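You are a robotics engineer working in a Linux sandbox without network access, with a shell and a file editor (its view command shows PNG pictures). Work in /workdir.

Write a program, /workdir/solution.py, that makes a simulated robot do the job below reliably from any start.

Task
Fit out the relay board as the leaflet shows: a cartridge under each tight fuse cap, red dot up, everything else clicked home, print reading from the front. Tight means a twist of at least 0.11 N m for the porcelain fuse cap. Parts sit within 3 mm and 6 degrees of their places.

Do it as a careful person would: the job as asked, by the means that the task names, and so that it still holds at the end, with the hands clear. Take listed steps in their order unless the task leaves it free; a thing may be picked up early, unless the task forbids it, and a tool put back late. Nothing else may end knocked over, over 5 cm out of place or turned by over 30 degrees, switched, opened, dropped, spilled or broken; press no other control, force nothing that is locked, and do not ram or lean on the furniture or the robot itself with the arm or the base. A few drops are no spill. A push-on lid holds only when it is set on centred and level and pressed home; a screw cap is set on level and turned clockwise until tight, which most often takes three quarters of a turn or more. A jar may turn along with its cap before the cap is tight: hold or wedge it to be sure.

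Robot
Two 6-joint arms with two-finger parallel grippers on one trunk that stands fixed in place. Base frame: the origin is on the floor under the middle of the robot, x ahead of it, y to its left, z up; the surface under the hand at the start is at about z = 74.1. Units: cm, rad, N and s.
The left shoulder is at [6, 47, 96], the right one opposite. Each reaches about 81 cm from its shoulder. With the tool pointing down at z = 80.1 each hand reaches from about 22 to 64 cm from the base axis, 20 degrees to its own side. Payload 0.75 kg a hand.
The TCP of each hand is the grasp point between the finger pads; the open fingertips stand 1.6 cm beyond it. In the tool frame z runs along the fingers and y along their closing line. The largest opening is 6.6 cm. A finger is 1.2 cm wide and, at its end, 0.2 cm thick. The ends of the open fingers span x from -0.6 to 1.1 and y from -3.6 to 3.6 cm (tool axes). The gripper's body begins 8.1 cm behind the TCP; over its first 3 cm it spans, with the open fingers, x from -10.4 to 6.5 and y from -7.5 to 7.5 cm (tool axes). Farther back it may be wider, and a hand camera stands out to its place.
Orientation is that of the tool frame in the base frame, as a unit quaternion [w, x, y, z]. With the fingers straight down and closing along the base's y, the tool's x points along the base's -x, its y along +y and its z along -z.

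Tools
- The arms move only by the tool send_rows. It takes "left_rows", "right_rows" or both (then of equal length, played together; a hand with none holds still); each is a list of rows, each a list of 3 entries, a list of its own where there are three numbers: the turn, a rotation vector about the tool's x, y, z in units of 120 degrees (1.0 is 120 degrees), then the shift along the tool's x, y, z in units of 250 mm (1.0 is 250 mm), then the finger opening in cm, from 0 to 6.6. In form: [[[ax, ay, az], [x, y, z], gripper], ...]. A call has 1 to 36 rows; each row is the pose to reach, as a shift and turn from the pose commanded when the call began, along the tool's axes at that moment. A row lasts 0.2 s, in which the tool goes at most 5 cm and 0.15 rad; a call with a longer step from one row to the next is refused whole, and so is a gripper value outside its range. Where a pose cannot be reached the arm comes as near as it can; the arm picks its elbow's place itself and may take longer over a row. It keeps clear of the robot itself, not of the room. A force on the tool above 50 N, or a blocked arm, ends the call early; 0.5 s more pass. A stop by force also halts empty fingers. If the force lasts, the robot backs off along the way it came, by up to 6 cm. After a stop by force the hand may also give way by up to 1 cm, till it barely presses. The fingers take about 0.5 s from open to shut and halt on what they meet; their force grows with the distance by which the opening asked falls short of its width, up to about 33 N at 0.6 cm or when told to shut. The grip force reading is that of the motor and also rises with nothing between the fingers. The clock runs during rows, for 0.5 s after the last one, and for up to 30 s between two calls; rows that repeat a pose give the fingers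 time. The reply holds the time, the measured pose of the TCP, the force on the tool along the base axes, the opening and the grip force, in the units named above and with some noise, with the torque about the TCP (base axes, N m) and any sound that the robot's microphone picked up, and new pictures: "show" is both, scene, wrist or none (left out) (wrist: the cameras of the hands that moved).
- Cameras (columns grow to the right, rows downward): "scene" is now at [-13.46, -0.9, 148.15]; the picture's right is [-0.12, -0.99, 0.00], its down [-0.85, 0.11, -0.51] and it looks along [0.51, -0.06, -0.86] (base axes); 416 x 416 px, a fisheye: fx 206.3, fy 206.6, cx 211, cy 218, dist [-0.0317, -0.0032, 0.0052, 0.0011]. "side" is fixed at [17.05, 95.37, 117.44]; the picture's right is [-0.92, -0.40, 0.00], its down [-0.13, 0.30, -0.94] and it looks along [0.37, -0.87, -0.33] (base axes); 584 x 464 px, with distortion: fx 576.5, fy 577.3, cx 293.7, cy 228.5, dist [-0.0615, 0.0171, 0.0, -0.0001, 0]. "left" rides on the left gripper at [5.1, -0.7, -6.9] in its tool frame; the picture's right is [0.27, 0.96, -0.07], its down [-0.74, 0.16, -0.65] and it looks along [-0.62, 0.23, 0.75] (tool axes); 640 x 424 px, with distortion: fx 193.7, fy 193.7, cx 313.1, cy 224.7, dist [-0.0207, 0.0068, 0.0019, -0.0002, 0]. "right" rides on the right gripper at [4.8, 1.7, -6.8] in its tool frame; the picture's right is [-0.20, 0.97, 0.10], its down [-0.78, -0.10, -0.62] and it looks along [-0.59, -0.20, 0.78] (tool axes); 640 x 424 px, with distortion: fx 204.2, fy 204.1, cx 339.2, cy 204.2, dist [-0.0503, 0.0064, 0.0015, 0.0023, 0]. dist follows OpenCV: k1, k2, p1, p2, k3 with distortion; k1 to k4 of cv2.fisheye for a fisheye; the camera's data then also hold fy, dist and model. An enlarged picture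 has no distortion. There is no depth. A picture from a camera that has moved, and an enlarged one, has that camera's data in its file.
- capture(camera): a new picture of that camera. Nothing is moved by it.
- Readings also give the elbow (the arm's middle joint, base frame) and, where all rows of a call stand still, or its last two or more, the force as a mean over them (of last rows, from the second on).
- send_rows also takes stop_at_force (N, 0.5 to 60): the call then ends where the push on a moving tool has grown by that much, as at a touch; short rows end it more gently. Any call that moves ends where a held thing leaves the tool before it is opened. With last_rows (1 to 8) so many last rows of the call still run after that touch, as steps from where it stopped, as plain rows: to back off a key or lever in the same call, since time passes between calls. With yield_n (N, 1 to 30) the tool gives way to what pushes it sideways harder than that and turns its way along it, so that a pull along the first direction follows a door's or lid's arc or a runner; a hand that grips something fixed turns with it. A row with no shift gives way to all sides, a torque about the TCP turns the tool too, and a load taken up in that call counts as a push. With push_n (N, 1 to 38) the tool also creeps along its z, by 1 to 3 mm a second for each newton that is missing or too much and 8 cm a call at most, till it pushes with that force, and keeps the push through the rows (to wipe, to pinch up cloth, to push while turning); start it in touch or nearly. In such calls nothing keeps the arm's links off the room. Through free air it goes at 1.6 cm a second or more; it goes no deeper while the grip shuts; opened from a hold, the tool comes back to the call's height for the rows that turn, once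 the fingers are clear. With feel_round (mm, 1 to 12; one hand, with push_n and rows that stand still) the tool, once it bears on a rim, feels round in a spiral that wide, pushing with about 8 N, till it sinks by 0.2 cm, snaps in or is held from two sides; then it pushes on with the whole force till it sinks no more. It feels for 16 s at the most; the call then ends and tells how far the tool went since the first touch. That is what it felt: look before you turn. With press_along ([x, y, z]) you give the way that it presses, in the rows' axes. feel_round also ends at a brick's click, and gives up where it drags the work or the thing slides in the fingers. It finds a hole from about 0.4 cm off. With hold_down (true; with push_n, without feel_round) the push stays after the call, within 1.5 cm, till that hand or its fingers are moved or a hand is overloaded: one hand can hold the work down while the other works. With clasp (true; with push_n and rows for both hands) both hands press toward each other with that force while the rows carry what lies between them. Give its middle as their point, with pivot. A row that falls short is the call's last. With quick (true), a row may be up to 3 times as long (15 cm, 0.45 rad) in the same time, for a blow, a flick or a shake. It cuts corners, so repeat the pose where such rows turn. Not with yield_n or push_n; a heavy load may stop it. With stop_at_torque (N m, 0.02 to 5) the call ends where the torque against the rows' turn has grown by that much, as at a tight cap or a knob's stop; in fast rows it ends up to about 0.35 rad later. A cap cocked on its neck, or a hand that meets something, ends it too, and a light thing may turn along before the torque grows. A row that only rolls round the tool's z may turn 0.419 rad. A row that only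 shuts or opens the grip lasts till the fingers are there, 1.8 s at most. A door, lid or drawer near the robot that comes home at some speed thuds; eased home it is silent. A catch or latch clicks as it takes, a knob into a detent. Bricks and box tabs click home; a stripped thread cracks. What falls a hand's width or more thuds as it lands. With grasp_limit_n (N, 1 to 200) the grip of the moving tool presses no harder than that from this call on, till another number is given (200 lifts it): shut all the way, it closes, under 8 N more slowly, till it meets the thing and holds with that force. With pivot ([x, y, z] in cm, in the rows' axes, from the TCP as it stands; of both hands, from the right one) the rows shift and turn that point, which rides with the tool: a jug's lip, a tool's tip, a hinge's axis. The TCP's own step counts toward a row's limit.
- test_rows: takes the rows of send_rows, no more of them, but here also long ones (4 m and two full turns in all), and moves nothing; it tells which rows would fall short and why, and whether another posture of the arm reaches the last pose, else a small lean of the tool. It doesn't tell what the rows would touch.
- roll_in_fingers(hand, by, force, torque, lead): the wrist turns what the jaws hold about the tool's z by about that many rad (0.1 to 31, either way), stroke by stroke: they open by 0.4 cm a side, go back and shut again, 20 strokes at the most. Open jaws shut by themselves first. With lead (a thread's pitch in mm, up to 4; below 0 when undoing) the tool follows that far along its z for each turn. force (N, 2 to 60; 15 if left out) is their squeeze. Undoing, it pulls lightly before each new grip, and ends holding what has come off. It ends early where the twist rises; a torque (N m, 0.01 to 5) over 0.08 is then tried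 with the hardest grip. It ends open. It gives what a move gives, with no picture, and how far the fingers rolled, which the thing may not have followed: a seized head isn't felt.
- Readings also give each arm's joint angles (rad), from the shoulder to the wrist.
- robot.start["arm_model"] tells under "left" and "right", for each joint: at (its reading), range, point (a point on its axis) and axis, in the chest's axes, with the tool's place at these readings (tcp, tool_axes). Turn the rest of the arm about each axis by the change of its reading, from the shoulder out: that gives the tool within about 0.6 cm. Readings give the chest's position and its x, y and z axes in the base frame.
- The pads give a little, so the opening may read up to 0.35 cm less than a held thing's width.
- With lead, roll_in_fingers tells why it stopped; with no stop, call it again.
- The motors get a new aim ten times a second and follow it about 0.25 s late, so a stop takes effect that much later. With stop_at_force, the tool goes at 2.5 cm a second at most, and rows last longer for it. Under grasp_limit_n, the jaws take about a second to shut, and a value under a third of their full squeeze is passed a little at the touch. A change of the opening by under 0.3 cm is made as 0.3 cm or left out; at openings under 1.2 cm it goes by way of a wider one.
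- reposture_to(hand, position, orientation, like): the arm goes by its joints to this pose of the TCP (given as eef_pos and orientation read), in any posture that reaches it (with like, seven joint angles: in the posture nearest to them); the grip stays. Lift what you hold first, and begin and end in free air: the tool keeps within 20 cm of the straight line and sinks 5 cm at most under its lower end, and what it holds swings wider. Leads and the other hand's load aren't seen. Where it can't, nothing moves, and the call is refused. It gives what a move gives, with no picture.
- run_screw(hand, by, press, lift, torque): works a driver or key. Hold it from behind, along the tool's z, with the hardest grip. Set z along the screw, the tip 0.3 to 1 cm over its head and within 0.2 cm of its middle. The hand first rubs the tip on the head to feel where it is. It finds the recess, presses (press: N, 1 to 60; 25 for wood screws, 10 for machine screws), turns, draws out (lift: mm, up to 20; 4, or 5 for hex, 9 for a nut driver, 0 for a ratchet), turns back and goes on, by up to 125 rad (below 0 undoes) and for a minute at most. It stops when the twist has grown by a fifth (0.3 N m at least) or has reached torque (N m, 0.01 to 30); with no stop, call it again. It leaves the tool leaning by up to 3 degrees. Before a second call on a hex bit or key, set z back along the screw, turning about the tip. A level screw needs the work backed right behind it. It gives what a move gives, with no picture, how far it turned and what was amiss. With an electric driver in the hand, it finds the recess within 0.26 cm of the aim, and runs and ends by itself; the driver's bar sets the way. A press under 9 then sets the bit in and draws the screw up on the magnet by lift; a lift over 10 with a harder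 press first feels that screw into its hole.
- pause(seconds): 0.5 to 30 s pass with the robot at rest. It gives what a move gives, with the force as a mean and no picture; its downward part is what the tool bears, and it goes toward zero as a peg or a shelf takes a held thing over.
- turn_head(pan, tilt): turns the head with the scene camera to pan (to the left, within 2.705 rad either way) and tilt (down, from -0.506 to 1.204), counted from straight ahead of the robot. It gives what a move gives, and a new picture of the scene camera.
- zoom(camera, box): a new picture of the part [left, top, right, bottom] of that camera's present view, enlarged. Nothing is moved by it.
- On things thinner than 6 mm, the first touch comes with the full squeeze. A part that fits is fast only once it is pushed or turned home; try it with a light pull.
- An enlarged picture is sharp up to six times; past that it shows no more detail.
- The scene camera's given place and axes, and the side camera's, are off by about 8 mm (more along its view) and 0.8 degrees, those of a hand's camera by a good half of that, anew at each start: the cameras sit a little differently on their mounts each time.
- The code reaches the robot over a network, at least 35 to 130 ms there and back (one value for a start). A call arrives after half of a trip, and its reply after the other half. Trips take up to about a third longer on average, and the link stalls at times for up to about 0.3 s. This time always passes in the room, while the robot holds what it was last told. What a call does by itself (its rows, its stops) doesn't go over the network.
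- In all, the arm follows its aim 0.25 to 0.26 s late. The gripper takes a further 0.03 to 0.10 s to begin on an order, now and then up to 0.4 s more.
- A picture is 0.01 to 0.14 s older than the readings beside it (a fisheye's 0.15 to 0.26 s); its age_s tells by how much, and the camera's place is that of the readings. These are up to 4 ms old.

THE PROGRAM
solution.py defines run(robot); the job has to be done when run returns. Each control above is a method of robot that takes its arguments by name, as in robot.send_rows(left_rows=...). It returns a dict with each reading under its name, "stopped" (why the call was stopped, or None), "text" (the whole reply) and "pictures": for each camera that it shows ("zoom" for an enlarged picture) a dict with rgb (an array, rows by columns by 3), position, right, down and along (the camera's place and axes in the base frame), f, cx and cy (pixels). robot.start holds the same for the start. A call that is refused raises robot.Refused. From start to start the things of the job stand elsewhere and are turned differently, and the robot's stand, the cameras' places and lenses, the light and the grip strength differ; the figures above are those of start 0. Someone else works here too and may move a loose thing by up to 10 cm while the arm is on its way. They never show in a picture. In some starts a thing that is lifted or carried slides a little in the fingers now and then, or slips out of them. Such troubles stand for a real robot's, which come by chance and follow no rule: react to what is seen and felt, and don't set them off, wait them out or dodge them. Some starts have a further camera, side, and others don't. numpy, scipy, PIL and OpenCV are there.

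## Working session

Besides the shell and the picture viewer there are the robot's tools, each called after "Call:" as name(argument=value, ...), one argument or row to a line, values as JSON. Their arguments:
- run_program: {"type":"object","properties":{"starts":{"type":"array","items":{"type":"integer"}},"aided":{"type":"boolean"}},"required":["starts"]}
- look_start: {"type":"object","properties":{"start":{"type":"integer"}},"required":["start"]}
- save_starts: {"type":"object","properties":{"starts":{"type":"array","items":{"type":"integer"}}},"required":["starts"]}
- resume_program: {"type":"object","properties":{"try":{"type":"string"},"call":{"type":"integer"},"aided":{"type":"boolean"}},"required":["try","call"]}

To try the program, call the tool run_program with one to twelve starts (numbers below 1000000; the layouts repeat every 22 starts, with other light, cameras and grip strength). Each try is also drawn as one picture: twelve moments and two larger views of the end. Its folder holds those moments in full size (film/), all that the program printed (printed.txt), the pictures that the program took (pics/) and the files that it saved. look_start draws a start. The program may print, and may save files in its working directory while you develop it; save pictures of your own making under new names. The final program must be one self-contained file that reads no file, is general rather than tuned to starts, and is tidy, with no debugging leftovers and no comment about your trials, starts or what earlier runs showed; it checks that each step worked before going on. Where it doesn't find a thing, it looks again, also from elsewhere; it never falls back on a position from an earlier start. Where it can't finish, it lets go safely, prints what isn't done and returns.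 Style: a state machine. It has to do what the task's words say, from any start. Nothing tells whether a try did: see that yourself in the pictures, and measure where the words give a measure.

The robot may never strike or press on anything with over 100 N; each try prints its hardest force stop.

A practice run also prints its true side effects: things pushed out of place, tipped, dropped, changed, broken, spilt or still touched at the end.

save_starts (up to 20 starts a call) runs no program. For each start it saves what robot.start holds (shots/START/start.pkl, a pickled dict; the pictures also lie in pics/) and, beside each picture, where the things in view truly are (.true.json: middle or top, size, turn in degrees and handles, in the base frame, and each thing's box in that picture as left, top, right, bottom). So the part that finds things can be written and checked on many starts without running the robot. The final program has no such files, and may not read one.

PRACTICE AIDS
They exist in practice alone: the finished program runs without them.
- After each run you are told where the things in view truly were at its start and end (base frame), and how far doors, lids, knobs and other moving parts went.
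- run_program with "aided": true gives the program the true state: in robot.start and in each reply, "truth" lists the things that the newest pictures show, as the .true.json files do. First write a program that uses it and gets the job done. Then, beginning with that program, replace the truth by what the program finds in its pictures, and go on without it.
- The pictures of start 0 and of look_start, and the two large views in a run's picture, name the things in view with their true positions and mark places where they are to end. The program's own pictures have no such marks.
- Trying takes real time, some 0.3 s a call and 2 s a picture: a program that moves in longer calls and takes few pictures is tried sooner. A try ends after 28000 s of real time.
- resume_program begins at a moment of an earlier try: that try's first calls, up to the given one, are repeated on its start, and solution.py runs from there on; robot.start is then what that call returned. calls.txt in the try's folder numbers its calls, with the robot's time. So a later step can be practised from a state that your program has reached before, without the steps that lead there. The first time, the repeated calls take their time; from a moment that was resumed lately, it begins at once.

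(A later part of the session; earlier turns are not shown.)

View /workdir/tmp/m.png

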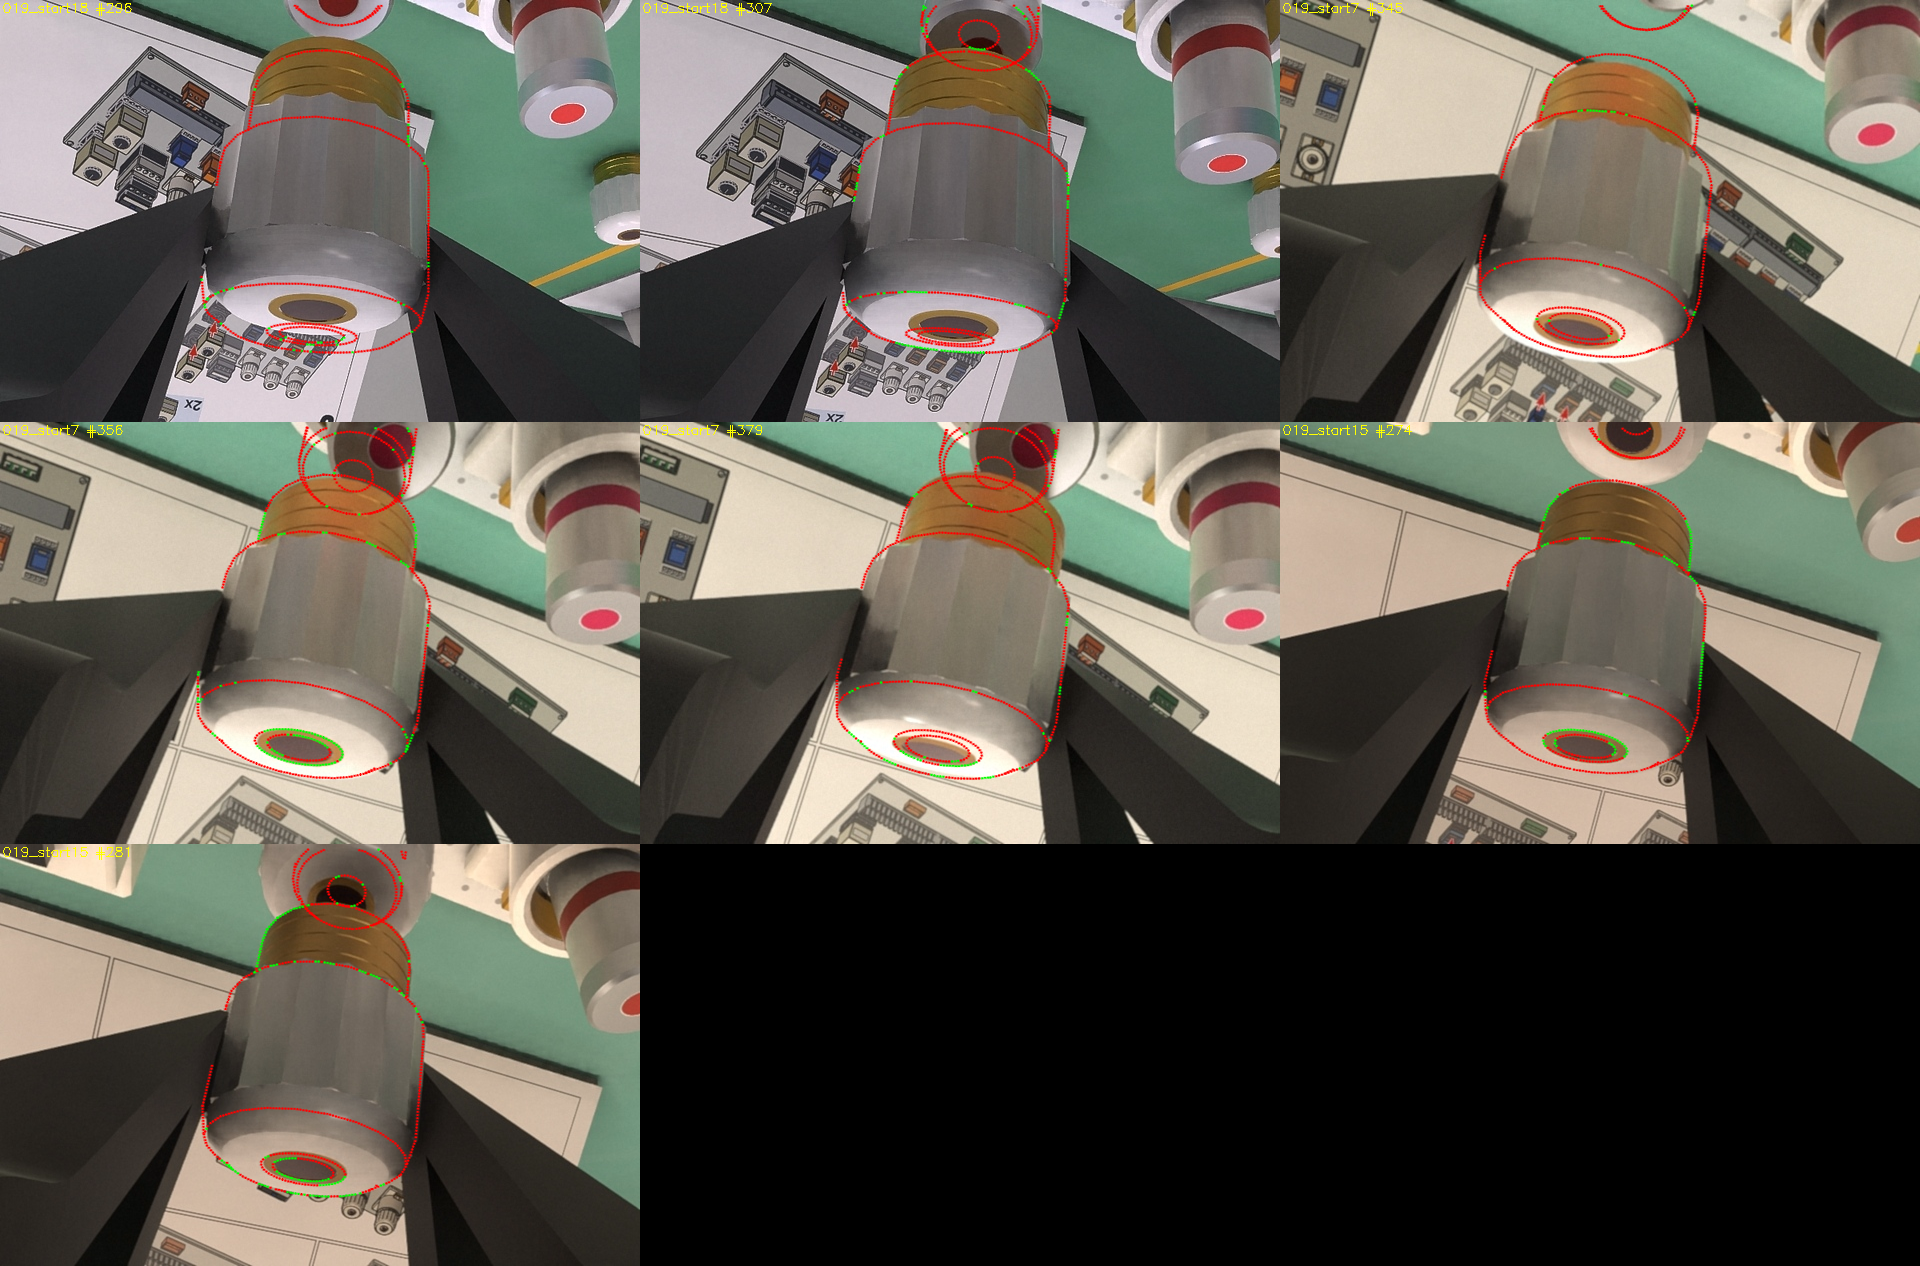

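```bash
cd /workdir && python - <<'E'
import sys;sys.path.insert(0,'dev')
from ed import *
edfun('e','settle','''
    def nudge(self, step):
        """A small step of the joints. Where one is stuck, repeating the step draws on it harder, within bounds."""
        up, down = self.joints + step - self.play(self.joints)
        aim = np.clip(self.aim + step, down - 0.7 * DEG, up + 0.7 * DEG)
        aim = np.select([step > 0.03 * DEG, step < -0.03 * DEG], [np.maximum(aim, up), np.minimum(aim, down)], self.aim)
        self.send([aim, aim])

    def settle(self, goal, tip, sideways=0.05, upwards=0.3, tries=10):
        """Works off what is left of the way. Shoulder and elbow stick and slip, so small steps go to the wrist."""
        weights = 1 / np.r_[0.03, 0.03, 0.5, np.full(3, DEG)]
        ease = np.array([0.05, 0, 0, 1, 1, 1]) * DEG
        for _ in range(tries):
            error = self.error(goal, tip)
            if norm(error[:3]) > 0.8:
                self.move(goal)
            elif norm(error[:2]) > 0.4 or abs(error[2]) > upwards or norm(error[3:]) > 1.6 * DEG:
                self.nudge(self.reach(goal) - self.joints)
            elif norm(error[:2]) > sideways:
                slopes = self.jacobian(apply(goal, tip)) * weights[:, None] * ease
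                self.nudge(ease * np.linalg.solve(slopes.T @ slopes + np.eye(6), slopes.T @ (error * weights)))
            else:
                return
        if norm(self.error(goal, tip)[:3] / (1, 1, 2)) > 0.3:
            self.lose_aim()
            raise Setback("the hand does not get to its place")
''')
E
grep -h "VERDICT fuse cart" runs/019_*/log.txt | awk '{print $0}' | sed -E 's/ +/ /g' | cut -c24-80 | paste - - - | cut -c1-200; dev/lg.sh 019_start7 40 130 110
```

```text
 ok [-0.05 -0.05 -2. 0.08 -0.06 0.01] 0.87 True	 ok [ 0.07 -0.35 -1.89 0.31 -0.02 -0.01] 0.91 True	 ok [-0.06 -0.06 -2.11 0.08 -0.05 -0.01] 0.86 True
 ok [-0.29 -0.03 8.95 0. -0.13 -0.01] 0.77 True	 ok [ 0.06 -0.35 8.97 0.2 0.07 -0.02] 0.76 True	 ok [ 0.25 -0.12 10.28 -0.25 0.64 -0.03] 0.82 True
 ok [-0.08 -0.02 4.69 0.11 0.07 0. ] 0.92 True	 BAD [ 0.07 -0.2 0.35 0.31 0.09 -0. ] 0.13 True	 ok [-0.35 0.05 2.45 0.04 -0.02 -0.01] 0.87 True
 BAD [ 0.03 -0.5 -1.71 0.64 0.04 0. ] 0.22 True	 ok [ 0.16 -0.47 6.39 0.74 0.08 0.01] 0.53 True	 ok [-0.16 -0.12 5.77 0.15 -0.03 -0.02] 0.92 True
 ok [ 0.02 -0.03 5.44 0.29 -0.06 -0.01] 0.88 True	 ok [ 0.03 -0.32 -0.88 0.44 0.01 0. ] 0.42 True	 ok [-0.06 0.16 6.58 0.38 0.62 0.02] 0.88 True
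 ok [ 0. -0.02 -1.98 0.05 -0.05 0. ] 0.84 True	 ok [ 0.06 -0.16 -1.81 0.12 -0.02 -0.01] 0.84 True	 ok [ 0.07 -0.28 -1.89 0.24 -0.02 -0. ] 0.82 True
 ok [ 0.09 0.13 6.72 -0.26 0. -0.01] 0.92 True	 ok [-0.14 -0.12 7.75 -0.12 -0.05 -0. ] 0.90 True	 ok [ 0.23 0.05 7.32 0.01 -0.2 -0.03] 0.90 True
 ok [-0.01 -0.02 5.56 0.08 0.13 0.01] 0.82 True	 ok [ 0.13 0.14 7.81 0.1 -0.41 0. ] 0.85 True	 ok [ 0.19 0.27 10.25 -0.02 -0.04 -0.01] 0.86 True
 ok [-0.06 -0.01 6.06 -0. -0.14 0.01] 0.90 True	 ok [-0.12 -0.19 1.66 0.19 -0.28 0. ] 0.54 True	 ok [ 0.16 -0.03 5.73 0.03 0.36 -0.01] 0.89 True
 ok [ 0.07 -0.08 8.42 0.06 0.07 0. ] 0.65 True	 ok [ 0.13 0.1 8.68 -0.17 0.12 -0.01] 0.73 True	 ok [ 0.19 0.07 8.44 -0.06 -0.07 -0.01] 0.83 True
 ok [ 0.19 0.13 8.9 -0.08 0.02 -0.01] 0.87 True	 ok [ 0.2 -0.15 8.67 0.08 0.14 -0.01] 0.76 True	 ok [ 0.1 0.17 8.82 0.06 -0.03 -0.02] 0.91 True
 ok [ 0.01 0. 8.98 0.21 -0.02 -0. ] 0.90 True	 ok [ 0.03 0.32 9.29 -0.01 0.2 -0.01] 0.90 True	 ok [ 0.22 0.06 9.47 -0.16 0.08 -0. ] 0.93 True
#41 survey
 missing []
#52 inspect fuse cartridge fit left cost 2.04 tilt 40 [55.65 29.97]
 seen 1.55 [1.1 1.8 0.0 -0.0 -0.0 -0.0]
#54 take
#65 carry
 hold [-0.5 -0.0 -0.2 -0.1 0.1 0.1] 0.69 0.70 w 2.03 2.18
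#67 align
 bring 3.40 at 3.38 [0.03 0.08] F [ 2.1 -1.4 -2.4]
 hold [0.0 -0.5 -0.2 -0.1 -0.1 0.1] 0.78 0.79 w 2.03 2.18
 board [0.3 -0.2 -0.4 -0.1 -0.0 -0.1] 0.69
#77 insert
 bring 1.42 at 1.22 [ 0.08 -0.03] F [ 5.9 -4.7 -2.3]
#84 release
#86 verify
 board [0.3 0.0 0.1 -0.1 -0.2 -0.1] 0.73
 VERDICT fuse cartridge ok [ 0.19 0.13 8.9 -0.08 0.02 -0.01] 0.87 True
#89 inspect fuse cartridge fit left cost 1.51 tilt 30 [47.16 31.6 ]
 seen 1.76 [1.4 2.5 0.0 -0.0 -0.0 0.0]
#91 take
#101 carry
 hold [-0.0 -0.1 0.0 0.1 0.0 -0.1] 0.71 0.71 w 2.03 2.18
#103 align
 bring 3.40 at 3.48 [0.75 0.27] F [ 2. -1.2 -1.8]
 hold [-0.0 -0.3 0.0 -0.0 0.1 0.0] 0.69 0.69 w 2.03 2.18
 board [0.5 -0.1 -0.1 -0.1 -0.1 -0.1] 0.66
#124 insert
 bring 1.42 at 1.34 [ 0.81 -0.55] F [ 0.1 -0.9 -1.9]
```

```bash
cd /workdir && cat > tmp/x_cart.py <<'E'
def _f(s):
    for f in (4,8,14,20,3): s.push(f)
    s.is_fast=True
    return s.release
Job.fasten=_f;_f.__name__='fasten'
@wrapm(Job,'choose')
def _(s,go):
    r=go()
    return r if 'cart' in s.move.part.kind.name else None
@wrapm(Arm,'settle')
def _(s,go,goal,tip,*a):
    n=s.robot.n;go();log('   settle',s.robot.n-n,s.error(goal,tip)*np.repeat([10,1/DEG],3))
E
python dev/build.py dev/dbg.py tmp/x_cart.py 019_start7:67
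```

```text
(no output)
```

Call:
resume_program(
  try="019_start7",
  call=67,
)

```text
start 7: the program ran to its end; ended at 274 s after 118 calls; force stops 0; side effects: none; picture: runs/021_start7/film.png
truly, at the start (base frame, cm): fuse cartridge middle [54.5, 25.3, 75.8], turned -106.0 degrees; fuse cartridge middle [55.3, 30.7, 75.8], turned -114.0 degrees; fuse cartridge middle [46.9, 32.3, 75.8], turned -96.0 degrees; porcelain fuse cap middle [63.4, 23.5, 75.4], turned -91.0 degrees; porcelain fuse cap middle [63.1, 31.2, 75.4], turned -78.0 degrees; porcelain fuse cap middle [64.5, 41.2, 75.4], turned -36.0 degrees; blue plug-in relay middle [31.3, 20.2, 75.4], turned -76.0 degrees; orange plug-in relay middle [32.5, 30.3, 75.4], turned -95.0 degrees; orange plug-in relay middle [40.3, 24.0, 75.4], turned -76.0 degrees; blue plug-in relay middle [47.4, 26.0, 75.4], turned -120.0 degrees; plug-in timer middle [31.4, -15.9, 76.7], turned -70.0 degrees; plug-in timer middle [38.9, -31.9, 76.7], turned -72.0 degrees; auxiliary contact block middle [47.4, -19.7, 75.1], turned -107.0 degrees; green terminal block middle [43.7, 41.5, 74.8], turned -50.0 degrees; orange terminal block middle [54.3, 36.4, 74.8], turned -119.0 degrees; duct cover middle [58.4, -27.4, 73.9], turned -67.0 degrees
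truly, at the end (base frame, cm): fuse cartridge middle [59.9, 16.9, 77.9], turned -135.0 degrees; fuse cartridge middle [59.9, 4.4, 78.0], turned 143.0 degrees; fuse cartridge middle [59.9, 10.6, 77.9], turned -155.0 degrees; porcelain fuse cap middle [63.4, 23.5, 75.4], turned -91.0 degrees; porcelain fuse cap middle [63.1, 31.2, 75.4], turned -78.0 degrees; porcelain fuse cap middle [64.5, 41.2, 75.4], turned -36.0 degrees; blue plug-in relay middle [31.3, 20.2, 75.4], turned -76.0 degrees; orange plug-in relay middle [32.5, 30.3, 75.4], turned -95.0 degrees; orange plug-in relay middle [40.3, 24.0, 75.4], turned -76.0 degrees; blue plug-in relay middle [47.4, 26.0, 75.4], turned -120.0 degrees; plug-in timer middle [31.4, -15.9, 76.7], turned -70.0 degrees; plug-in timer middle [38.9, -31.9, 76.7], turned -72.0 degrees; auxiliary contact block middle [47.4, -19.7, 75.1], turned -107.0 degrees; green terminal block middle [43.7, 41.5, 74.8], turned -50.0 degrees; orange terminal block middle [54.3, 36.4, 74.8], turned -119.0 degrees; duct cover middle [58.4, -27.4, 73.9], turned -67.0 degrees
```

```bash
cd /workdir && dev/lg.sh 021_start7 0 999 110 | grep -vE "hold|board|seen"
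```

```text
 #1 capture: taken
 #2 capture: taken
#70 align
 settle 10 [ 2.31 -0.7 0.49 -0.58 -0.79 0.11]
 bring 3.40 at 3.35 [ 2.31 -0.7 ] F [-0.8 0.5 -2.9]
 settle 2 [ 0.1 0.22 -2.36 -0.29 -0.12 -0.43]
#85 insert
 settle 10 [ 2.09 -0.5 2.18 -0.56 -0.55 0.1 ]
 bring 1.42 at 1.20 [ 2.09 -0.5 ] F [-4.2 3.3 0.4]
 push 4 h 0.56 [ 0.41 -0.43 3.02 -0.11 0.15 0.17] F [ 3.75 -3.17 6.2 ]
 push 8 h 0.11 [ 1.4 -1.89 4.56 -0.47 -0.16 0.21] F [ 4.37 -3.87 8.86]
 push 14 h -0.16 [ 1.71 -2.7 2.62 -0.58 -0.3 0.17] F [ 3.53 -2.9 16.9 ]
 push 20 h -0.16 [ 1.59 -2.69 0.08 -0.45 -0.32 0.18] F [ 2.36 -1.7 23.34]
 push 3 h -0.19 [ 1.35 -2.16 0.31 -0.51 -0.24 0.2 ] F [-3. 2.78 8.8 ]
#103 release
#105 verify
 VERDICT fuse cartridge ok [-0.03 0.2 -3.51 -0.27 -0.45 0.01] 0.73 True
#108 inspect fuse cartridge fit left cost 1.51 tilt 30 [47.16 31.6 ]
#110 take
 settle 2 [-0.17 -0.68 -0.93 -0.05 -0.36 -0.61]
 settle 3 [ 0.16 0.21 -0.81 -0.05 -0.01 0.29]
#117 carry
#119 align
 settle 10 [ 0.35 -0.56 1.22 0.01 0.01 -0.01]
 bring 3.40 at 3.28 [ 0.35 -0.56] F [ 5.6 -4.1 -1.3]
 settle 3 [ 0.36 0.28 -0.57 0.16 0.04 -0.01]
#135 insert
 settle 1 [-0.05 0.02 1.6 0. 0.11 0.11]
 bring 1.42 at 1.26 [-0.05 0.02] F [ 0.8 -1.4 0.5]
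 push 4 h 0.76 [ 0.21 -0.43 1.67 0.01 -0.02 0.29] F [ 1.19 -0.87 4.97]
 push 8 h 0.48 [ 1.1 -0.69 2.78 -0.21 -0.19 0.05] F [ 2.07 -1.13 9.29]
 push 14 h -0.16 [ 2.36 -1.83 6.41 -0.35 -0.54 0.09] F [ 6.37 -4.48 14.95]
 push 20 h -0.18 [ 1.77 -1.74 0.19 -0.28 -0.24 0.14] F [ 2.38 -1.86 22.82]
 push 3 h -0.21 [ 1.68 -1.19 0.28 -0.22 -0.26 0.17] F [-1.79 1.18 10.05]
#144 release
#146 verify
 VERDICT fuse cartridge ok [-0.1 0.05 -3.08 -0.08 -0.52 -0. ] 0.78 True
#149 inspect fuse cartridge fit left cost 1.13 tilt 20 [54.82 24.62]
#151 take
 settle 1 [-1.28 0.08 -1.01 0.05 0.08 0.36]
 settle 3 [-0.26 -0.24 0.9 0.07 0.04 -0.33]
#157 carry
#159 align
 settle 0 [-0.22 0.27 1.25 -0.32 -0.25 0.28]
 bring 3.40 at 3.27 [-0.22 0.27] F [-0.2 -0.1 1.4]
 settle 0 [ 0.24 0.04 -0.36 -0.46 -0.11 0.13]
#162 insert
 settle 10 [ 0.08 0.28 -0.59 -0.07 -0.24 -0.19]
 bring 1.42 at 1.48 [0.08 0.28] F [ 1.5 -0.5 -1.7]
 push 4 h 0.75 [-0.07 -0.4 1.93 -0.13 0.08 0.09] F [ 1.76 -1.34 4.29]
 push 8 h 0.45 [ 1. -1.04 2.99 -0.2 -0.25 0.23] F [ 2.26 -0.86 8.56]
 push 14 h -0.17 [ 2.78 -1.82 6.22 -0.42 -0.6 0.43] F [ 5.72 -2.85 13.77]
 push 20 h -0.25 [ 1.88 -1.75 0.82 -0.38 -0.26 0.18] F [ 4.36 -2.53 22.02]
 push 3 h -0.28 [ 1.86 -1.48 0.29 -0.39 -0.23 0.26] F [-2.39 1.32 11.33]
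#180 release
#182 verify
 VERDICT fuse cartridge ok [-0.39 0.07 -2.77 -0.05 -1.08 0. ] 0.90 True
```

```bash
cd /workdir && cat > tmp/x_set.py <<'E'
@wrapm(Arm,'nudge')
def _(s,go,step):
    q=s.joints.copy();a0=s.aim.copy();go()
    log('    want',step/DEG,'aim',(s.aim-a0)/DEG,'got',(s.joints-q)/DEG,'off',(s.joints-s.aim)/DEG)
@wrapm(Arm,'settle')
def _(s,go,goal,tip,*a):
    n=s.robot.n;go();log('   settle',s.robot.n-n,s.error(goal,tip)*np.repeat([10,1/DEG],3),norm(s.wrist(goal)))
Job.fasten=lambda s:None
Job.recover=lambda s:None
E
python dev/build.py dev/dbg.py tmp/x_set.py 019_start7:67
```

```text
(no output)
```

Call:
resume_program(
  try="019_start7",
  call=67,
)

```text
start 7: the program ran to its end; ended at 170 s after 32 calls; force stops 0; side effects: rb cartridge1 is still touched; picture: runs/022_start7/film.png
truly, at the start (base frame, cm): fuse cartridge middle [54.5, 25.3, 75.8], turned -106.0 degrees; fuse cartridge middle [55.3, 30.7, 75.8], turned -114.0 degrees; fuse cartridge middle [46.9, 32.3, 75.8], turned -96.0 degrees; porcelain fuse cap middle [63.4, 23.5, 75.4], turned -91.0 degrees; porcelain fuse cap middle [63.1, 31.2, 75.4], turned -78.0 degrees; porcelain fuse cap middle [64.5, 41.2, 75.4], turned -36.0 degrees; blue plug-in relay middle [31.3, 20.2, 75.4], turned -76.0 degrees; orange plug-in relay middle [32.5, 30.3, 75.4], turned -95.0 degrees; orange plug-in relay middle [40.3, 24.0, 75.4], turned -76.0 degrees; blue plug-in relay middle [47.4, 26.0, 75.4], turned -120.0 degrees; plug-in timer middle [31.4, -15.9, 76.7], turned -70.0 degrees; plug-in timer middle [38.9, -31.9, 76.7], turned -72.0 degrees; auxiliary contact block middle [47.4, -19.7, 75.1], turned -107.0 degrees; green terminal block middle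 [43.7, 41.5, 74.8], turned -50.0 degrees; orange terminal block middle [54.3, 36.4, 74.8], turned -119.0 degrees; duct cover middle [58.4, -27.4, 73.9], turned -67.0 degrees
truly, at the end (base frame, cm): fuse cartridge middle [60.0, 4.3, 79.0], turned 142.0 degrees; porcelain fuse cap middle [63.4, 23.5, 75.4], turned -91.0 degrees; porcelain fuse cap middle [63.1, 31.2, 75.4], turned -78.0 degrees; porcelain fuse cap middle [64.5, 41.2, 75.4], turned -36.0 degrees; blue plug-in relay middle [31.3, 20.2, 75.4], turned -76.0 degrees; orange plug-in relay middle [32.5, 30.3, 75.4], turned -95.0 degrees; plug-in timer middle [31.4, -15.9, 76.7], turned -70.0 degrees; plug-in timer middle [38.9, -31.9, 76.7], turned -72.0 degrees; auxiliary contact block middle [47.4, -19.7, 75.1], turned -107.0 degrees; green terminal block middle [43.7, 41.5, 74.8], turned -50.0 degrees; duct cover middle [58.4, -27.4, 73.9], turned -67.0 degrees; duct cover middle [66.4, -22.1, 73.9], turned -68.0 degrees; leaflet middle [79.1, 10.0, 86.7], turned -89.0 degrees; contactor top middle [48.8, -54.6, 79.9], turned -90.0 degrees; burnt coil middle [40.1, -41.4, 75.0], turned -111.0 degrees; red scrap tray middle [48.7, -69.6, 74.7], turned -93.0 degrees
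```

```bash
cd /workdir && dev/lg.sh 022_start7 0 999 190 | grep -vE "hold|board|seen"
```

```text
 #1 capture: taken
 #2 capture: taken
#70 align
 want [ 0. 0. 0. 0.03 -0.56 -0.1 ] aim [ 0. 0. 0. 0. -0.56 -0.16] got [ 0.05 0.11 0.02 -0.28 -0.99 -0.06] off [-0.1 0.67 -0.03 -0.17 0.31 0.21]
 want [-0. 0. 0. 0.04 0.32 0.04] aim [0. 0. 0. 0.17 0.85 0.39] got [ 0. 0.02 0.05 0.69 0.27 -0. ] off [-0.1 0.69 0.02 0.35 -0.27 -0.18]
 want [-0.05 -0.26 -0.1 -0.34 0.3 -0.23] aim [-0.31 -1.78 -0.99 -0.34 0.3 -0.58] got [-0.03 0. -0.37 -0.69 0.84 0.06] off [ 0.18 2.47 0.64 -0.01 0.27 0.46]
 want [ 0. 0. 0. 0.26 -0.35 -0.06] aim [ 0. 0. 0. 0.55 -0.45 -0.06] got [-0.01 0.02 -0.06 0.4 -0.45 -0.06] off [ 0.17 2.49 0.58 -0.16 0.27 0.47]
 want [ 0. 0. 0. -0.05 0.16 -0.11] aim [ 0. 0. 0. -0.38 0.65 -0.11] got [-0.01 0. -0.34 -0.23 0.96 -0.11] off [ 0.16 2.5 0.24 -0.01 0.58 0.47]
 want [ 0.01 0. 0. 0.31 -0.31 -0.09] aim [ 0. 0. 0. 0.6 -0.31 -0.09] got [ 0.02 -0.03 0.05 0.52 -0.24 -0.29] off [ 0.19 2.46 0.29 -0.09 0.65 0.27]
 want [-0. 0. 0. -0.25 -0.12 0.01] aim [ 0. 0. 0. -0.51 -0.12 0. ] got [-0.08 -0.04 0.05 -0.28 -0.38 -0.11] off [0.11 2.42 0.34 0.13 0.39 0.15]
 want [ 0.01 0. 0. 0.35 0.2 -0.02] aim [0. 0. 0. 0.79 0.81 0. ] got [ 0.01 0.05 -0.07 0.58 0.82 0. ] off [ 0.11 2.48 0.27 -0.08 0.4 0.15]
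 want [-0. 0. 0. -0.2 -0.56 -0.08] aim [ 0. 0. 0. -0.44 -0.56 -0.1 ] got [-0. 0.01 -0.01 -0. -0.18 -0. ] off [0.11 2.49 0.27 0.36 0.79 0.25]
 want [-0. 0. 0. -0.18 -0.39 -0.09] aim [ 0. 0. 0. -0.18 -0.39 -0.09] got [-0.02 -0.04 0.05 -0.01 -0.84 -0.63] off [ 0.09 2.44 0.32 0.54 0.34 -0.29]
 settle 10 [-1.2 0.7 -0.75 0.03 0.03 -0.39] 56.34
 bring 3.40 at 3.47 [-1.2 0.7] F [ 3.7 -4.3 -2. ]
 want [-0. 0. 0. 0.08 0.31 0.22] aim [0. 0. 0. 0.92 0.87 0.22] got [-0.01 0.07 -0.1 0.52 0.91 0.4 ] off [ 0.08 2.52 0.22 0.13 0.38 -0.11]
 want [-0. 0. 0. -0.4 -0.51 -0.02] aim [ 0. 0. 0. -0.44 -0.51 0. ] got [-0.05 -0.05 0.04 -0.41 -0.3 0. ] off [ 0.03 2.46 0.27 0.16 0.59 -0.11]
 want [ 0.01 0. 0. 0.18 -0.25 -0.04] aim [ 0. 0. 0. 0.64 -0.25 -0.32] got [ 0.01 0.01 -0.02 0.29 -0.42 -0. ] off [ 0.04 2.48 0.25 -0.2 0.42 0.21]
 want [ 0. 0. 0. -0.11 0.18 -0.07] aim [ 0. 0. 0. -0.48 0.82 -0.07] got [ 0. -0.01 0. -0.57 0.12 0.11] off [ 0.04 2.46 0.25 -0.29 -0.28 0.4 ]
 want [ 0.01 0. 0. 0.38 0.07 -0.04] aim [ 0. 0. 0. 0.4 0.07 -0.04] got [-0. 0.03 -0.04 0.46 0.25 -0.11] off [ 0.04 2.49 0.22 -0.23 -0.1 0.32]
 want [ 0. 0. 0. -0. -0.15 -0.05] aim [ 0. 0. 0. 0. -0.62 -0.05] got [ 0. -0.04 0.05 0.4 0.05 -0.17] off [0.05 2.45 0.26 0.17 0.57 0.21]
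 want [-0. 0. 0. -0.38 -0.23 -0.02] aim [ 0. 0. 0. -0.38 -0.23 0. ] got [ 0.02 0.05 -0.08 -0.46 -0.53 -0.23] off [ 0.07 2.5 0.18 0.09 0.26 -0.02]
 want [-0. 0. 0. -0.01 0.37 0.15] aim [0. 0. 0. 0. 0.86 0.27] got [-0.01 -0.07 0.18 -0.4 0.63 0.74] off [ 0.06 2.43 0.37 -0.31 0.03 0.45]
 want [ 0.01 0. 0. 0.24 -0.44 -0.1 ] aim [ 0. 0. 0. 0.24 -0.78 -0.1 ] got [-0.01 -0.02 0.01 0.46 -0.28 -0.63] off [ 0.05 2.41 0.37 -0.09 0.53 -0.08]
 want [ 0. 0. 0. -0.04 -0.17 0.09] aim [ 0. 0. 0. -0.3 -0.17 0.15] got [-0.01 -0.01 0.01 -0. -0.11 0. ] off [ 0.05 2.4 0.38 0.21 0.6 -0.23]
 settle 10 [ 0.23 -0.12 -1.64 -0.37 -0.11 -0.31] 56.36
#93 insert
 want [-0. 0. 0. -0.09 0.13 -0.05] aim [ 0. 0. 0. -0.62 0.66 -0.05] got [-0.12 -0.03 0.05 -0.1 0.35 -0.29] off [0.07 0.57 0.84 0.17 0.01 0.15]
 want [ 0.01 0. 0. 0.57 -0.32 -0.09] aim [ 0. 0. 0. 1.04 -0.67 -0.15] got [-0.02 0.03 -0.03 0.91 -0.6 -0.17] off [0.05 0.6 0.8 0.03 0.07 0.12]
 want [ 0. 0. 0. -0.15 0.29 -0.18] aim [ 0. 0. 0. -0.29 0.59 -0.26] got [ 0.01 0.02 -0.06 -0.29 0.24 -0. ] off [ 0.06 0.63 0.74 0.03 -0.28 0.38]
 settle 3 [-0.32 0.37 0.85 -0.21 0.22 0.07] 56.29
 bring 1.42 at 1.34 [-0.32 0.37] F [-2.6 3. 0.3]
#99 <lambda>
```

```bash
cd /workdir && cat > tmp/x_set.py <<'E'
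MODE=[0];DATA=[]
def _n(s,step):
    q=s.joints.copy();a0=s.aim.copy()
    up, down = s.joints + step - s.play(s.joints)
    if step[1]:
        aim = np.clip(s.aim + .5*step, down - 0.7 * DEG, up + 0.7 * DEG)
        aim = np.select([step > 0.03 * DEG, step < -0.03 * DEG], [np.maximum(aim, up), np.minimum(aim, down)], s.aim)
    else:
        g,m=MODE[0];d=g*step;aim=s.aim+d*min(1,m*DEG/abs(d).max())
    s.send([aim]);DATA.append((MODE[0],step,s.aim-a0,s.joints-q))
Arm.nudge=_n
def _a(s):
    rng=np.random.default_rng(1);a=s.arm
    for mode in [(.5,.1),(1,.1),(1,.2),(.6,.3),(1,.06)]:
        MODE[0]=mode;out=[]
        for i in range(10):
            a.move(s.tool_for(s.entry+2.5));g=shift(*rng.normal(0,.1,2))@s.tool_for(s.entry+.8);a.move(g);n=s.robot.n
            try: a.settle(g,s.hold[:3,3],.04,.3,30)
            except Setback: pass
            out.append('%d/%.1f'%(s.robot.n-n,norm(a.error(g,s.hold[:3,3])[:2])*10))
        log(mode,*out)
    pickle.dump(DATA,open('data.pkl','wb'))
Job.align=_a
E
python dev/build.py dev/dbg.py tmp/x_set.py 019_start7:67
```

```text
(no output)
```

Call:
resume_program(
  try="019_start7",
  call=67,
)

```text
start 7: the program ran to its end; ended at 672 s after 599 calls; force stops 0; side effects: rb cartridge1 is still touched; picture: runs/023_start7/film.png
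truly, at the start (base frame, cm): fuse cartridge middle [54.5, 25.3, 75.8], turned -106.0 degrees; fuse cartridge middle [55.3, 30.7, 75.8], turned -114.0 degrees; fuse cartridge middle [46.9, 32.3, 75.8], turned -96.0 degrees; porcelain fuse cap middle [63.4, 23.5, 75.4], turned -91.0 degrees; porcelain fuse cap middle [63.1, 31.2, 75.4], turned -78.0 degrees; porcelain fuse cap middle [64.5, 41.2, 75.4], turned -36.0 degrees; blue plug-in relay middle [31.3, 20.2, 75.4], turned -76.0 degrees; orange plug-in relay middle [32.5, 30.3, 75.4], turned -95.0 degrees; orange plug-in relay middle [40.3, 24.0, 75.4], turned -76.0 degrees; blue plug-in relay middle [47.4, 26.0, 75.4], turned -120.0 degrees; plug-in timer middle [31.4, -15.9, 76.7], turned -70.0 degrees; plug-in timer middle [38.9, -31.9, 76.7], turned -72.0 degrees; auxiliary contact block middle [47.4, -19.7, 75.1], turned -107.0 degrees; green terminal block middle [43.7, 41.5, 74.8], turned -50.0 degrees; orange terminal block middle [54.3, 36.4, 74.8], turned -119.0 degrees; duct cover middle [58.4, -27.4, 73.9], turned -67.0 degrees
truly, at the end (base frame, cm): fuse cartridge middle [59.8, 4.4, 81.5], turned 144.0 degrees; porcelain fuse cap middle [63.4, 23.5, 75.4], turned -91.0 degrees; porcelain fuse cap middle [63.1, 31.2, 75.4], turned -78.0 degrees; porcelain fuse cap middle [64.5, 41.2, 75.4], turned -36.0 degrees; blue plug-in relay middle [31.3, 20.2, 75.4], turned -76.0 degrees; orange plug-in relay middle [32.5, 30.3, 75.4], turned -95.0 degrees; plug-in timer middle [31.4, -15.9, 76.7], turned -70.0 degrees; plug-in timer middle [38.9, -31.9, 76.7], turned -72.0 degrees; auxiliary contact block middle [47.4, -19.7, 75.1], turned -107.0 degrees; green terminal block middle [43.7, 41.5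, 74.8], turned -50.0 degrees; duct cover middle [58.4, -27.4, 73.9], turned -67.0 degrees; duct cover middle [66.4, -22.1, 73.9], turned -68.0 degrees; leaflet middle [79.1, 10.0, 86.7], turned -89.0 degrees; contactor top middle [48.8, -54.6, 79.9], turned -90.0 degrees; burnt coil middle [40.1, -41.4, 75.0], turned -111.0 degrees; red scrap tray middle [48.7, -69.6, 74.7], turned -93.0 degrees
```

```bash
cd /workdir && cat runs/023_start7/log.txt | cut -c1-150
```

```text
   #1 capture: taken
   #2 capture: taken
#70 t142 r2 _a
(0.5, 0.1) 4/0.3 2/0.4 12/0.1 8/0.4 12/0.4 30/1.6 12/0.3 30/1.0 30/1.0 12/0.3
(1, 0.1) 5/0.2 6/0.4 15/0.3 0/0.3 0/0.3 0/0.4 8/0.4 30/0.8 24/0.4 12/0.4
(1, 0.2) 11/0.2 3/0.2 4/0.4 16/0.1 6/0.2 13/0.3 19/0.1 6/0.4 0/0.2 1/0.3
(0.6, 0.3) 3/0.3 11/0.4 7/0.2 5/0.3 7/0.3 0/0.3 0/0.3 4/0.2 14/0.1 0/0.2
(1, 0.06) 30/1.3 1/0.4 0/0.3 30/0.6 1/0.4 8/0.3 1/0.2 26/0.1 0/0.2 17/0.2
```

```bash
cd /workdir && python - <<'E'
import pickle,numpy as np
np.set_printoptions(precision=2,suppress=True,linewidth=170)
D=pickle.load(open('runs/023_start7/data.pkl','rb'))
for m,s,a,q in [d for d in D if d[0]==(1,.06)][:30]: print(s[3:]*57.3,a[3:]*57.3,q*57.3)
E
```

```text
[-0.04 -0.27  0.04] [-0.01 -0.06  0.01] [0. 0. 0. 0. 0. 0.]
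[-0.04 -0.27  0.04] [-0.01 -0.06  0.01] [-0.    0.01 -0.   -0.   -0.   -0.  ]
[-0.04 -0.28  0.04] [-0.01 -0.06  0.01] [0. 0. 0. 0. 0. 0.]
[-0.04 -0.28  0.04] [-0.01 -0.06  0.01] [0. 0. 0. 0. 0. 0.]
[-0.04 -0.28  0.04] [-0.01 -0.06  0.01] [ 0.04  0.29 -0.25  0.01  0.2  -0.06]
[-0.12 -0.29  0.2 ] [-0.06 -0.14  0.1 ] [-0.06 -0.19  0.02 -0.18 -0.38  0.29]
[ 0.23  0.15 -0.09] [ 0.06  0.04 -0.02] [ 0.1  -0.18  0.04 -0.4  -0.24  0.52]
[ 0.11  0.52 -0.13] [ 0.01  0.06 -0.01] [ 0.01  0.   -0.    0.   -0.   -0.  ]
[ 0.06  0.53 -0.11] [ 0.01  0.06 -0.01] [-0.    0.01 -0.    0.29 -0.   -0.4 ]
[-0.13  0.52  0.02] [-0.02  0.06  0.  ] [-0.01  0.01 -0.01  0.11 -0.01 -0.23]
[-0.18  0.53  0.09] [-0.02  0.06  0.01] [-0.    0.01 -0.   -0.   -0.   -0.  ]
[-0.18  0.53  0.09] [-0.02  0.06  0.01] [-0.   -0.02  0.05  0.   -0.07  0.  ]
[-0.19  0.53  0.09] [-0.02  0.06  0.01] [ 0.02 -0.11  0.41  0.   -0.2   0.  ]
[-0.4   0.24  0.17] [-0.06  0.04  0.03] [-0.01 -0.   -0.01 -0.   -0.01  0.11]
[-0.38  0.26  0.12] [-0.06  0.04  0.02] [0. 0. 0. 0. 0. 0.]
[-0.38  0.26  0.12] [-0.06  0.04  0.02] [ 0.    0.02 -0.05 -0.    0.07 -0.  ]
[-0.38  0.25  0.11] [-0.06  0.04  0.02] [-0.01 -0.01  0.01 -0.4   0.41  0.  ]
[ 0.02 -0.17  0.16] [ 0.01 -0.06  0.06] [-0.01  0.01 -0.05  0.    0.16  0.11]
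[ 0.06 -0.27  0.1 ] [ 0.01 -0.06  0.02] [ 0.02 -0.01  0.05  0.17 -0.05 -0.  ]
[-0.19 -0.27  0.11] [-0.04 -0.06  0.02] [ 0.    0.04 -0.01  0.11 -0.02 -0.  ]
[-0.32 -0.26  0.1 ] [-0.06 -0.05  0.02] [0. 0. 0. 0. 0. 0.]
[-0.32 -0.26  0.1 ] [-0.06 -0.05  0.02] [ 0.    0.01 -0.04  0.    0.05  0.  ]
[-0.32 -0.27  0.1 ] [-0.06 -0.05  0.02] [0. 0. 0. 0. 0. 0.]
[-0.32 -0.27  0.1 ] [-0.06 -0.05  0.02] [-0.01 -0.02 -0.01 -0.4   0.    0.06]
[ 0.11 -0.25  0.1 ] [ 0.03 -0.06  0.03] [-0.01  0.01 -0.01 -0.29 -0.3   0.34]
[ 0.39  0.06 -0.03] [ 0.06  0.01 -0.  ] [-0.01 -0.03  0.07 -0.   -0.14 -0.  ]
[ 0.41  0.12 -0.03] [ 0.06  0.02 -0.01] [0. 0. 0. 0. 0. 0.]
[ 0.41  0.12 -0.03] [ 0.06  0.02 -0.01] [0. 0. 0. 0. 0. 0.]
[ 0.41  0.12 -0.03] [ 0.06  0.02 -0.01] [ 0.   -0.09  0.12 -0.11 -0.15  0.17]
[ 0.46  0.18 -0.08] [ 0.06  0.02 -0.01] [0. 0. 0. 0. 0. 0.]
```

```bash
cd /workdir && python - <<'E'
import sys;sys.path.insert(0,'dev')
from ed import *
edfun('e','nudge','''
    def nudge(self, step):
        """A step of all joints. Where one is stuck, repeating the step draws on it harder, within bounds."""
        up, down = self.joints + step - self.play(self.joints)
        aim = np.clip(self.aim + step / 2, down - 0.7 * DEG, up + 0.7 * DEG)
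        self.send([np.select([step > 0.05 * DEG, step < -0.05 * DEG], [np.maximum(aim, up), np.minimum(aim, down)], aim)])
''')
edfun('e','settle','''
    def settle(self, goal, tip, sideways=0.05, upwards=0.35, tries=20):
        """Works off what is left of the way. Shoulder and elbow stick and slip, so small steps go to the wrist."""
        weights = 1 / np.r_[0.03, 0.03, 0.5, np.full(3, DEG)]
        ease = np.array([0.05, 0, 0, 1, 1, 1]) * DEG
        for leeway in np.maximum(np.linspace(-1, 2.5, tries), 1):
            error = self.error(goal, tip)
            if norm(error[:3]) > 0.8:
                self.move(goal)
            elif max(norm(error[:2]) / 0.5, abs(error[2]) / upwards, norm(error[3:]) / (1.6 * DEG)) > leeway:
                self.nudge(self.reach(goal) - self.joints)
            elif norm(error[:2]) > sideways * leeway:
                slopes = self.jacobian(apply(goal, tip)) * weights[:, None] * ease
                step = ease * np.linalg.solve(slopes.T @ slopes + np.eye(6), slopes.T @ (error * weights))
                up, down = self.joints + step - self.play(self.joints)
                self.send([np.clip(self.aim + 0.6 * step, down - 0.7 * DEG, up + 0.7 * DEG)])
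            else:
                return
        self.lose_aim()
        raise Setback("the hand does not get to its place")
''')
E
for r in 8 10 17 18 19; do echo == $r; grep -E "inspect duct" runs/019_start$r/log.txt | sed -E 's/ t[0-9]+ r[0-9]+ inspect duct cover//; s/ +/ /g; s/cost //; s/tilt //' | cut -c1-50 | head -14 | paste - - -; done
```

```text
== 8
#1185 fit right 5.04 40 [ 57.29 -32.74]	#1233 drag right 12.06 28 [ 67.15 -23.63]	#1251 drag right 12.05 28 [ 67.15 -23.64]
#1269 drag right 12.10 28 [ 67.27 -23.6 ]	#1287 drag right 12.29 30 [ 67.58 -23.47]	#1305 drag right 12.39 30 [ 67.86 -23.39]
#1323 drag right 12.37 30 [ 67.81 -23.42]	#1341 drag right 12.37 30 [ 67.83 -23.43]	#1359 drag right 12.36 30 [ 67.82 -23.45]
#1377 drag right 12.37 30 [ 67.83 -23.44]	#1395 drag right 12.51 30 [ 68.09 -23.36]	#1413 drag right 12.42 30 [ 67.95 -23.42]
#1431 drag right 12.51 29 [ 68.08 -23.34]		
== 10
#781 stage right 8.61 0 [ 58.51 -27. ]	#784 fit right 7.31 40 [ 58.51 -25.57]	#787 fit right 7.31 40 [ 58.66 -26.67]
#824 fit left 0.02 10 [44.55 10.66]	#827 fit left 0.35 10 [44.8 9.45]	#840 drag right 11.09 20 [ 63.81 -22.71]
#858 drag right 11.02 20 [ 63.46 -22.77]	#876 drag right 11.02 20 [ 63.46 -22.75]	#894 drag right 11.02 20 [ 63.49 -22.71]
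#912 drag right 11.01 19 [ 63.37 -22.78]	#930 drag right 10.97 17 [ 63.25 -22.79]	#948 drag right 10.92 17 [ 63.14 -22.85]
#966 drag right 10.87 17 [ 63. -22.92]	#984 drag right 10.87 17 [ 62.96 -22.9 ]	
== 17
#813 drag right 10.25 10 [ 59.58 -24.29]	#832 stage right 7.63 0 [ 57. -25.4]	#834 stage right 7.62 0 [ 56.86 -23.96]
#836 stage right 7.59 0 [ 57.11 -25.62]	#861 fit left 1.32 5 [32. 0.]	#895 drag right 13.33 34 [ 68.85 -21.7 ]
#914 drag right 12.74 32 [ 67.95 -21.97]	#932 drag right 12.64 32 [ 67.76 -22.09]	#950 drag right 12.50 30 [ 67.52 -22.16]
#968 drag right 12.32 30 [ 67.16 -22.31]	#986 drag right 11.79 26 [ 66.06 -22.69]	#1004 drag right 11.32 22 [ 64.8 -23.16]
#1022 drag right 11.06 20 [ 64. -23.5]	#1040 fit right 3.53 20 [ 61.71 -24.3 ]	
== 18
#792 stage right 5.98 0 [ 57.67 -26. ]	#795 stage right 6.39 0 [ 58.19 -24.29]	#797 stage right 6.23 0 [ 57.76 -26.07]
#799 stage right 6.50 0 [ 58.1 -24.6]	#801 stage right 6.30 0 [ 57.76 -26.08]	#822 fit left 0.86 5 [32. 0.]
#870 drag right 12.20 28 [ 66.81 -21.82]	#889 drag right 11.93 26 [ 66.21 -22.09]	#907 drag right 11.54 24 [ 65.2 -22.33]
#925 drag right 11.34 22 [ 64.62 -22.5 ]	#943 drag right 11.01 20 [ 63.52 -23. ]	#961 drag right 10.72 15 [ 62.47 -23.33]
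#979 drag left 10.79 16 [65.08 63.83]	#981 drag left 10.81 16 [64.46 65.31]	
== 19
#1152 drag right 10.76 16 [ 59.09 -16.28]	#1171 stage right 6.51 0 [ 53.86 -18.95]	#1200 fit left 1.01 5 [32. 0.]
#1236 drag right 14.00 36 [ 67.75 -17.09]	#1255 drag right 13.86 35 [ 67.65 -17.1 ]	#1273 drag right 13.60 35 [ 67.36 -17.21]
#1291 drag right 13.16 33 [ 66.77 -17.52]	#1309 drag right 13.36 33 [ 67.02 -17.38]	#1327 drag right 13.13 33 [ 66.72 -17.47]
#1345 drag right 13.02 34 [ 66.56 -17.61]	#1363 drag right 12.81 32 [ 66.25 -17.78]	#1381 drag right 12.30 30 [ 65.31 -18.27]
#1399 drag right 12.01 28 [ 64.77 -18.61]	#1417 drag right 11.78 26 [ 64.33 -18.85]	
```

```bash
cd /workdir && python tmp/v1.py 3 019_start8:1234 019_start18:793 019_start18:796 019_start18:980 019_start10:841 019_start19:1237 >/dev/null; dev/lg.sh 019_start18 955 1010 100 | head -20
```

```text
#961 inspect duct cover drag right cost 10.72 tilt 15 [ 62.47 -23.33]
 seen 1.59 [0.0 -0.5 -0.0 0.0 -0.0 0.2]
#963 drag
#968 survey
 missing [('fuse cap', 1), ('timer', 1)]
#979 inspect duct cover drag left cost 10.79 tilt 16 [65.08 63.83]
 seen 1.05 [17.7 0.4 -0.0 0.0 -0.0 0.5]
#981 inspect duct cover drag left cost 10.81 tilt 16 [64.46 65.31]
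 seen 1.19 [-17.8 0.9 -0.0 0.0 -0.0 -0.2]
#983 inspect duct cover drag left cost 10.81 tilt 16 [65.13 63.77]
 seen 0.99 [17.8 0.9 -0.0 0.0 -0.0 -0.3]
#985 survey
 missing [('fuse cap', 1), ('timer', 1)]
#996 inspect duct cover drag left cost 10.79 tilt 16 [65.08 63.82]
 seen 1.07 [20.2 0.7 -0.0 0.0 -0.0 0.4]
#998 inspect duct cover drag left cost 10.88 tilt 16 [64.35 65.54]
 seen 1.31 [-0.7 0.7 -0.0 0.0 -0.0 -0.1]
#1000 drag
#1005 survey
 missing [('fuse cap', 1), ('timer', 1), ('duct cover', 1)]
```

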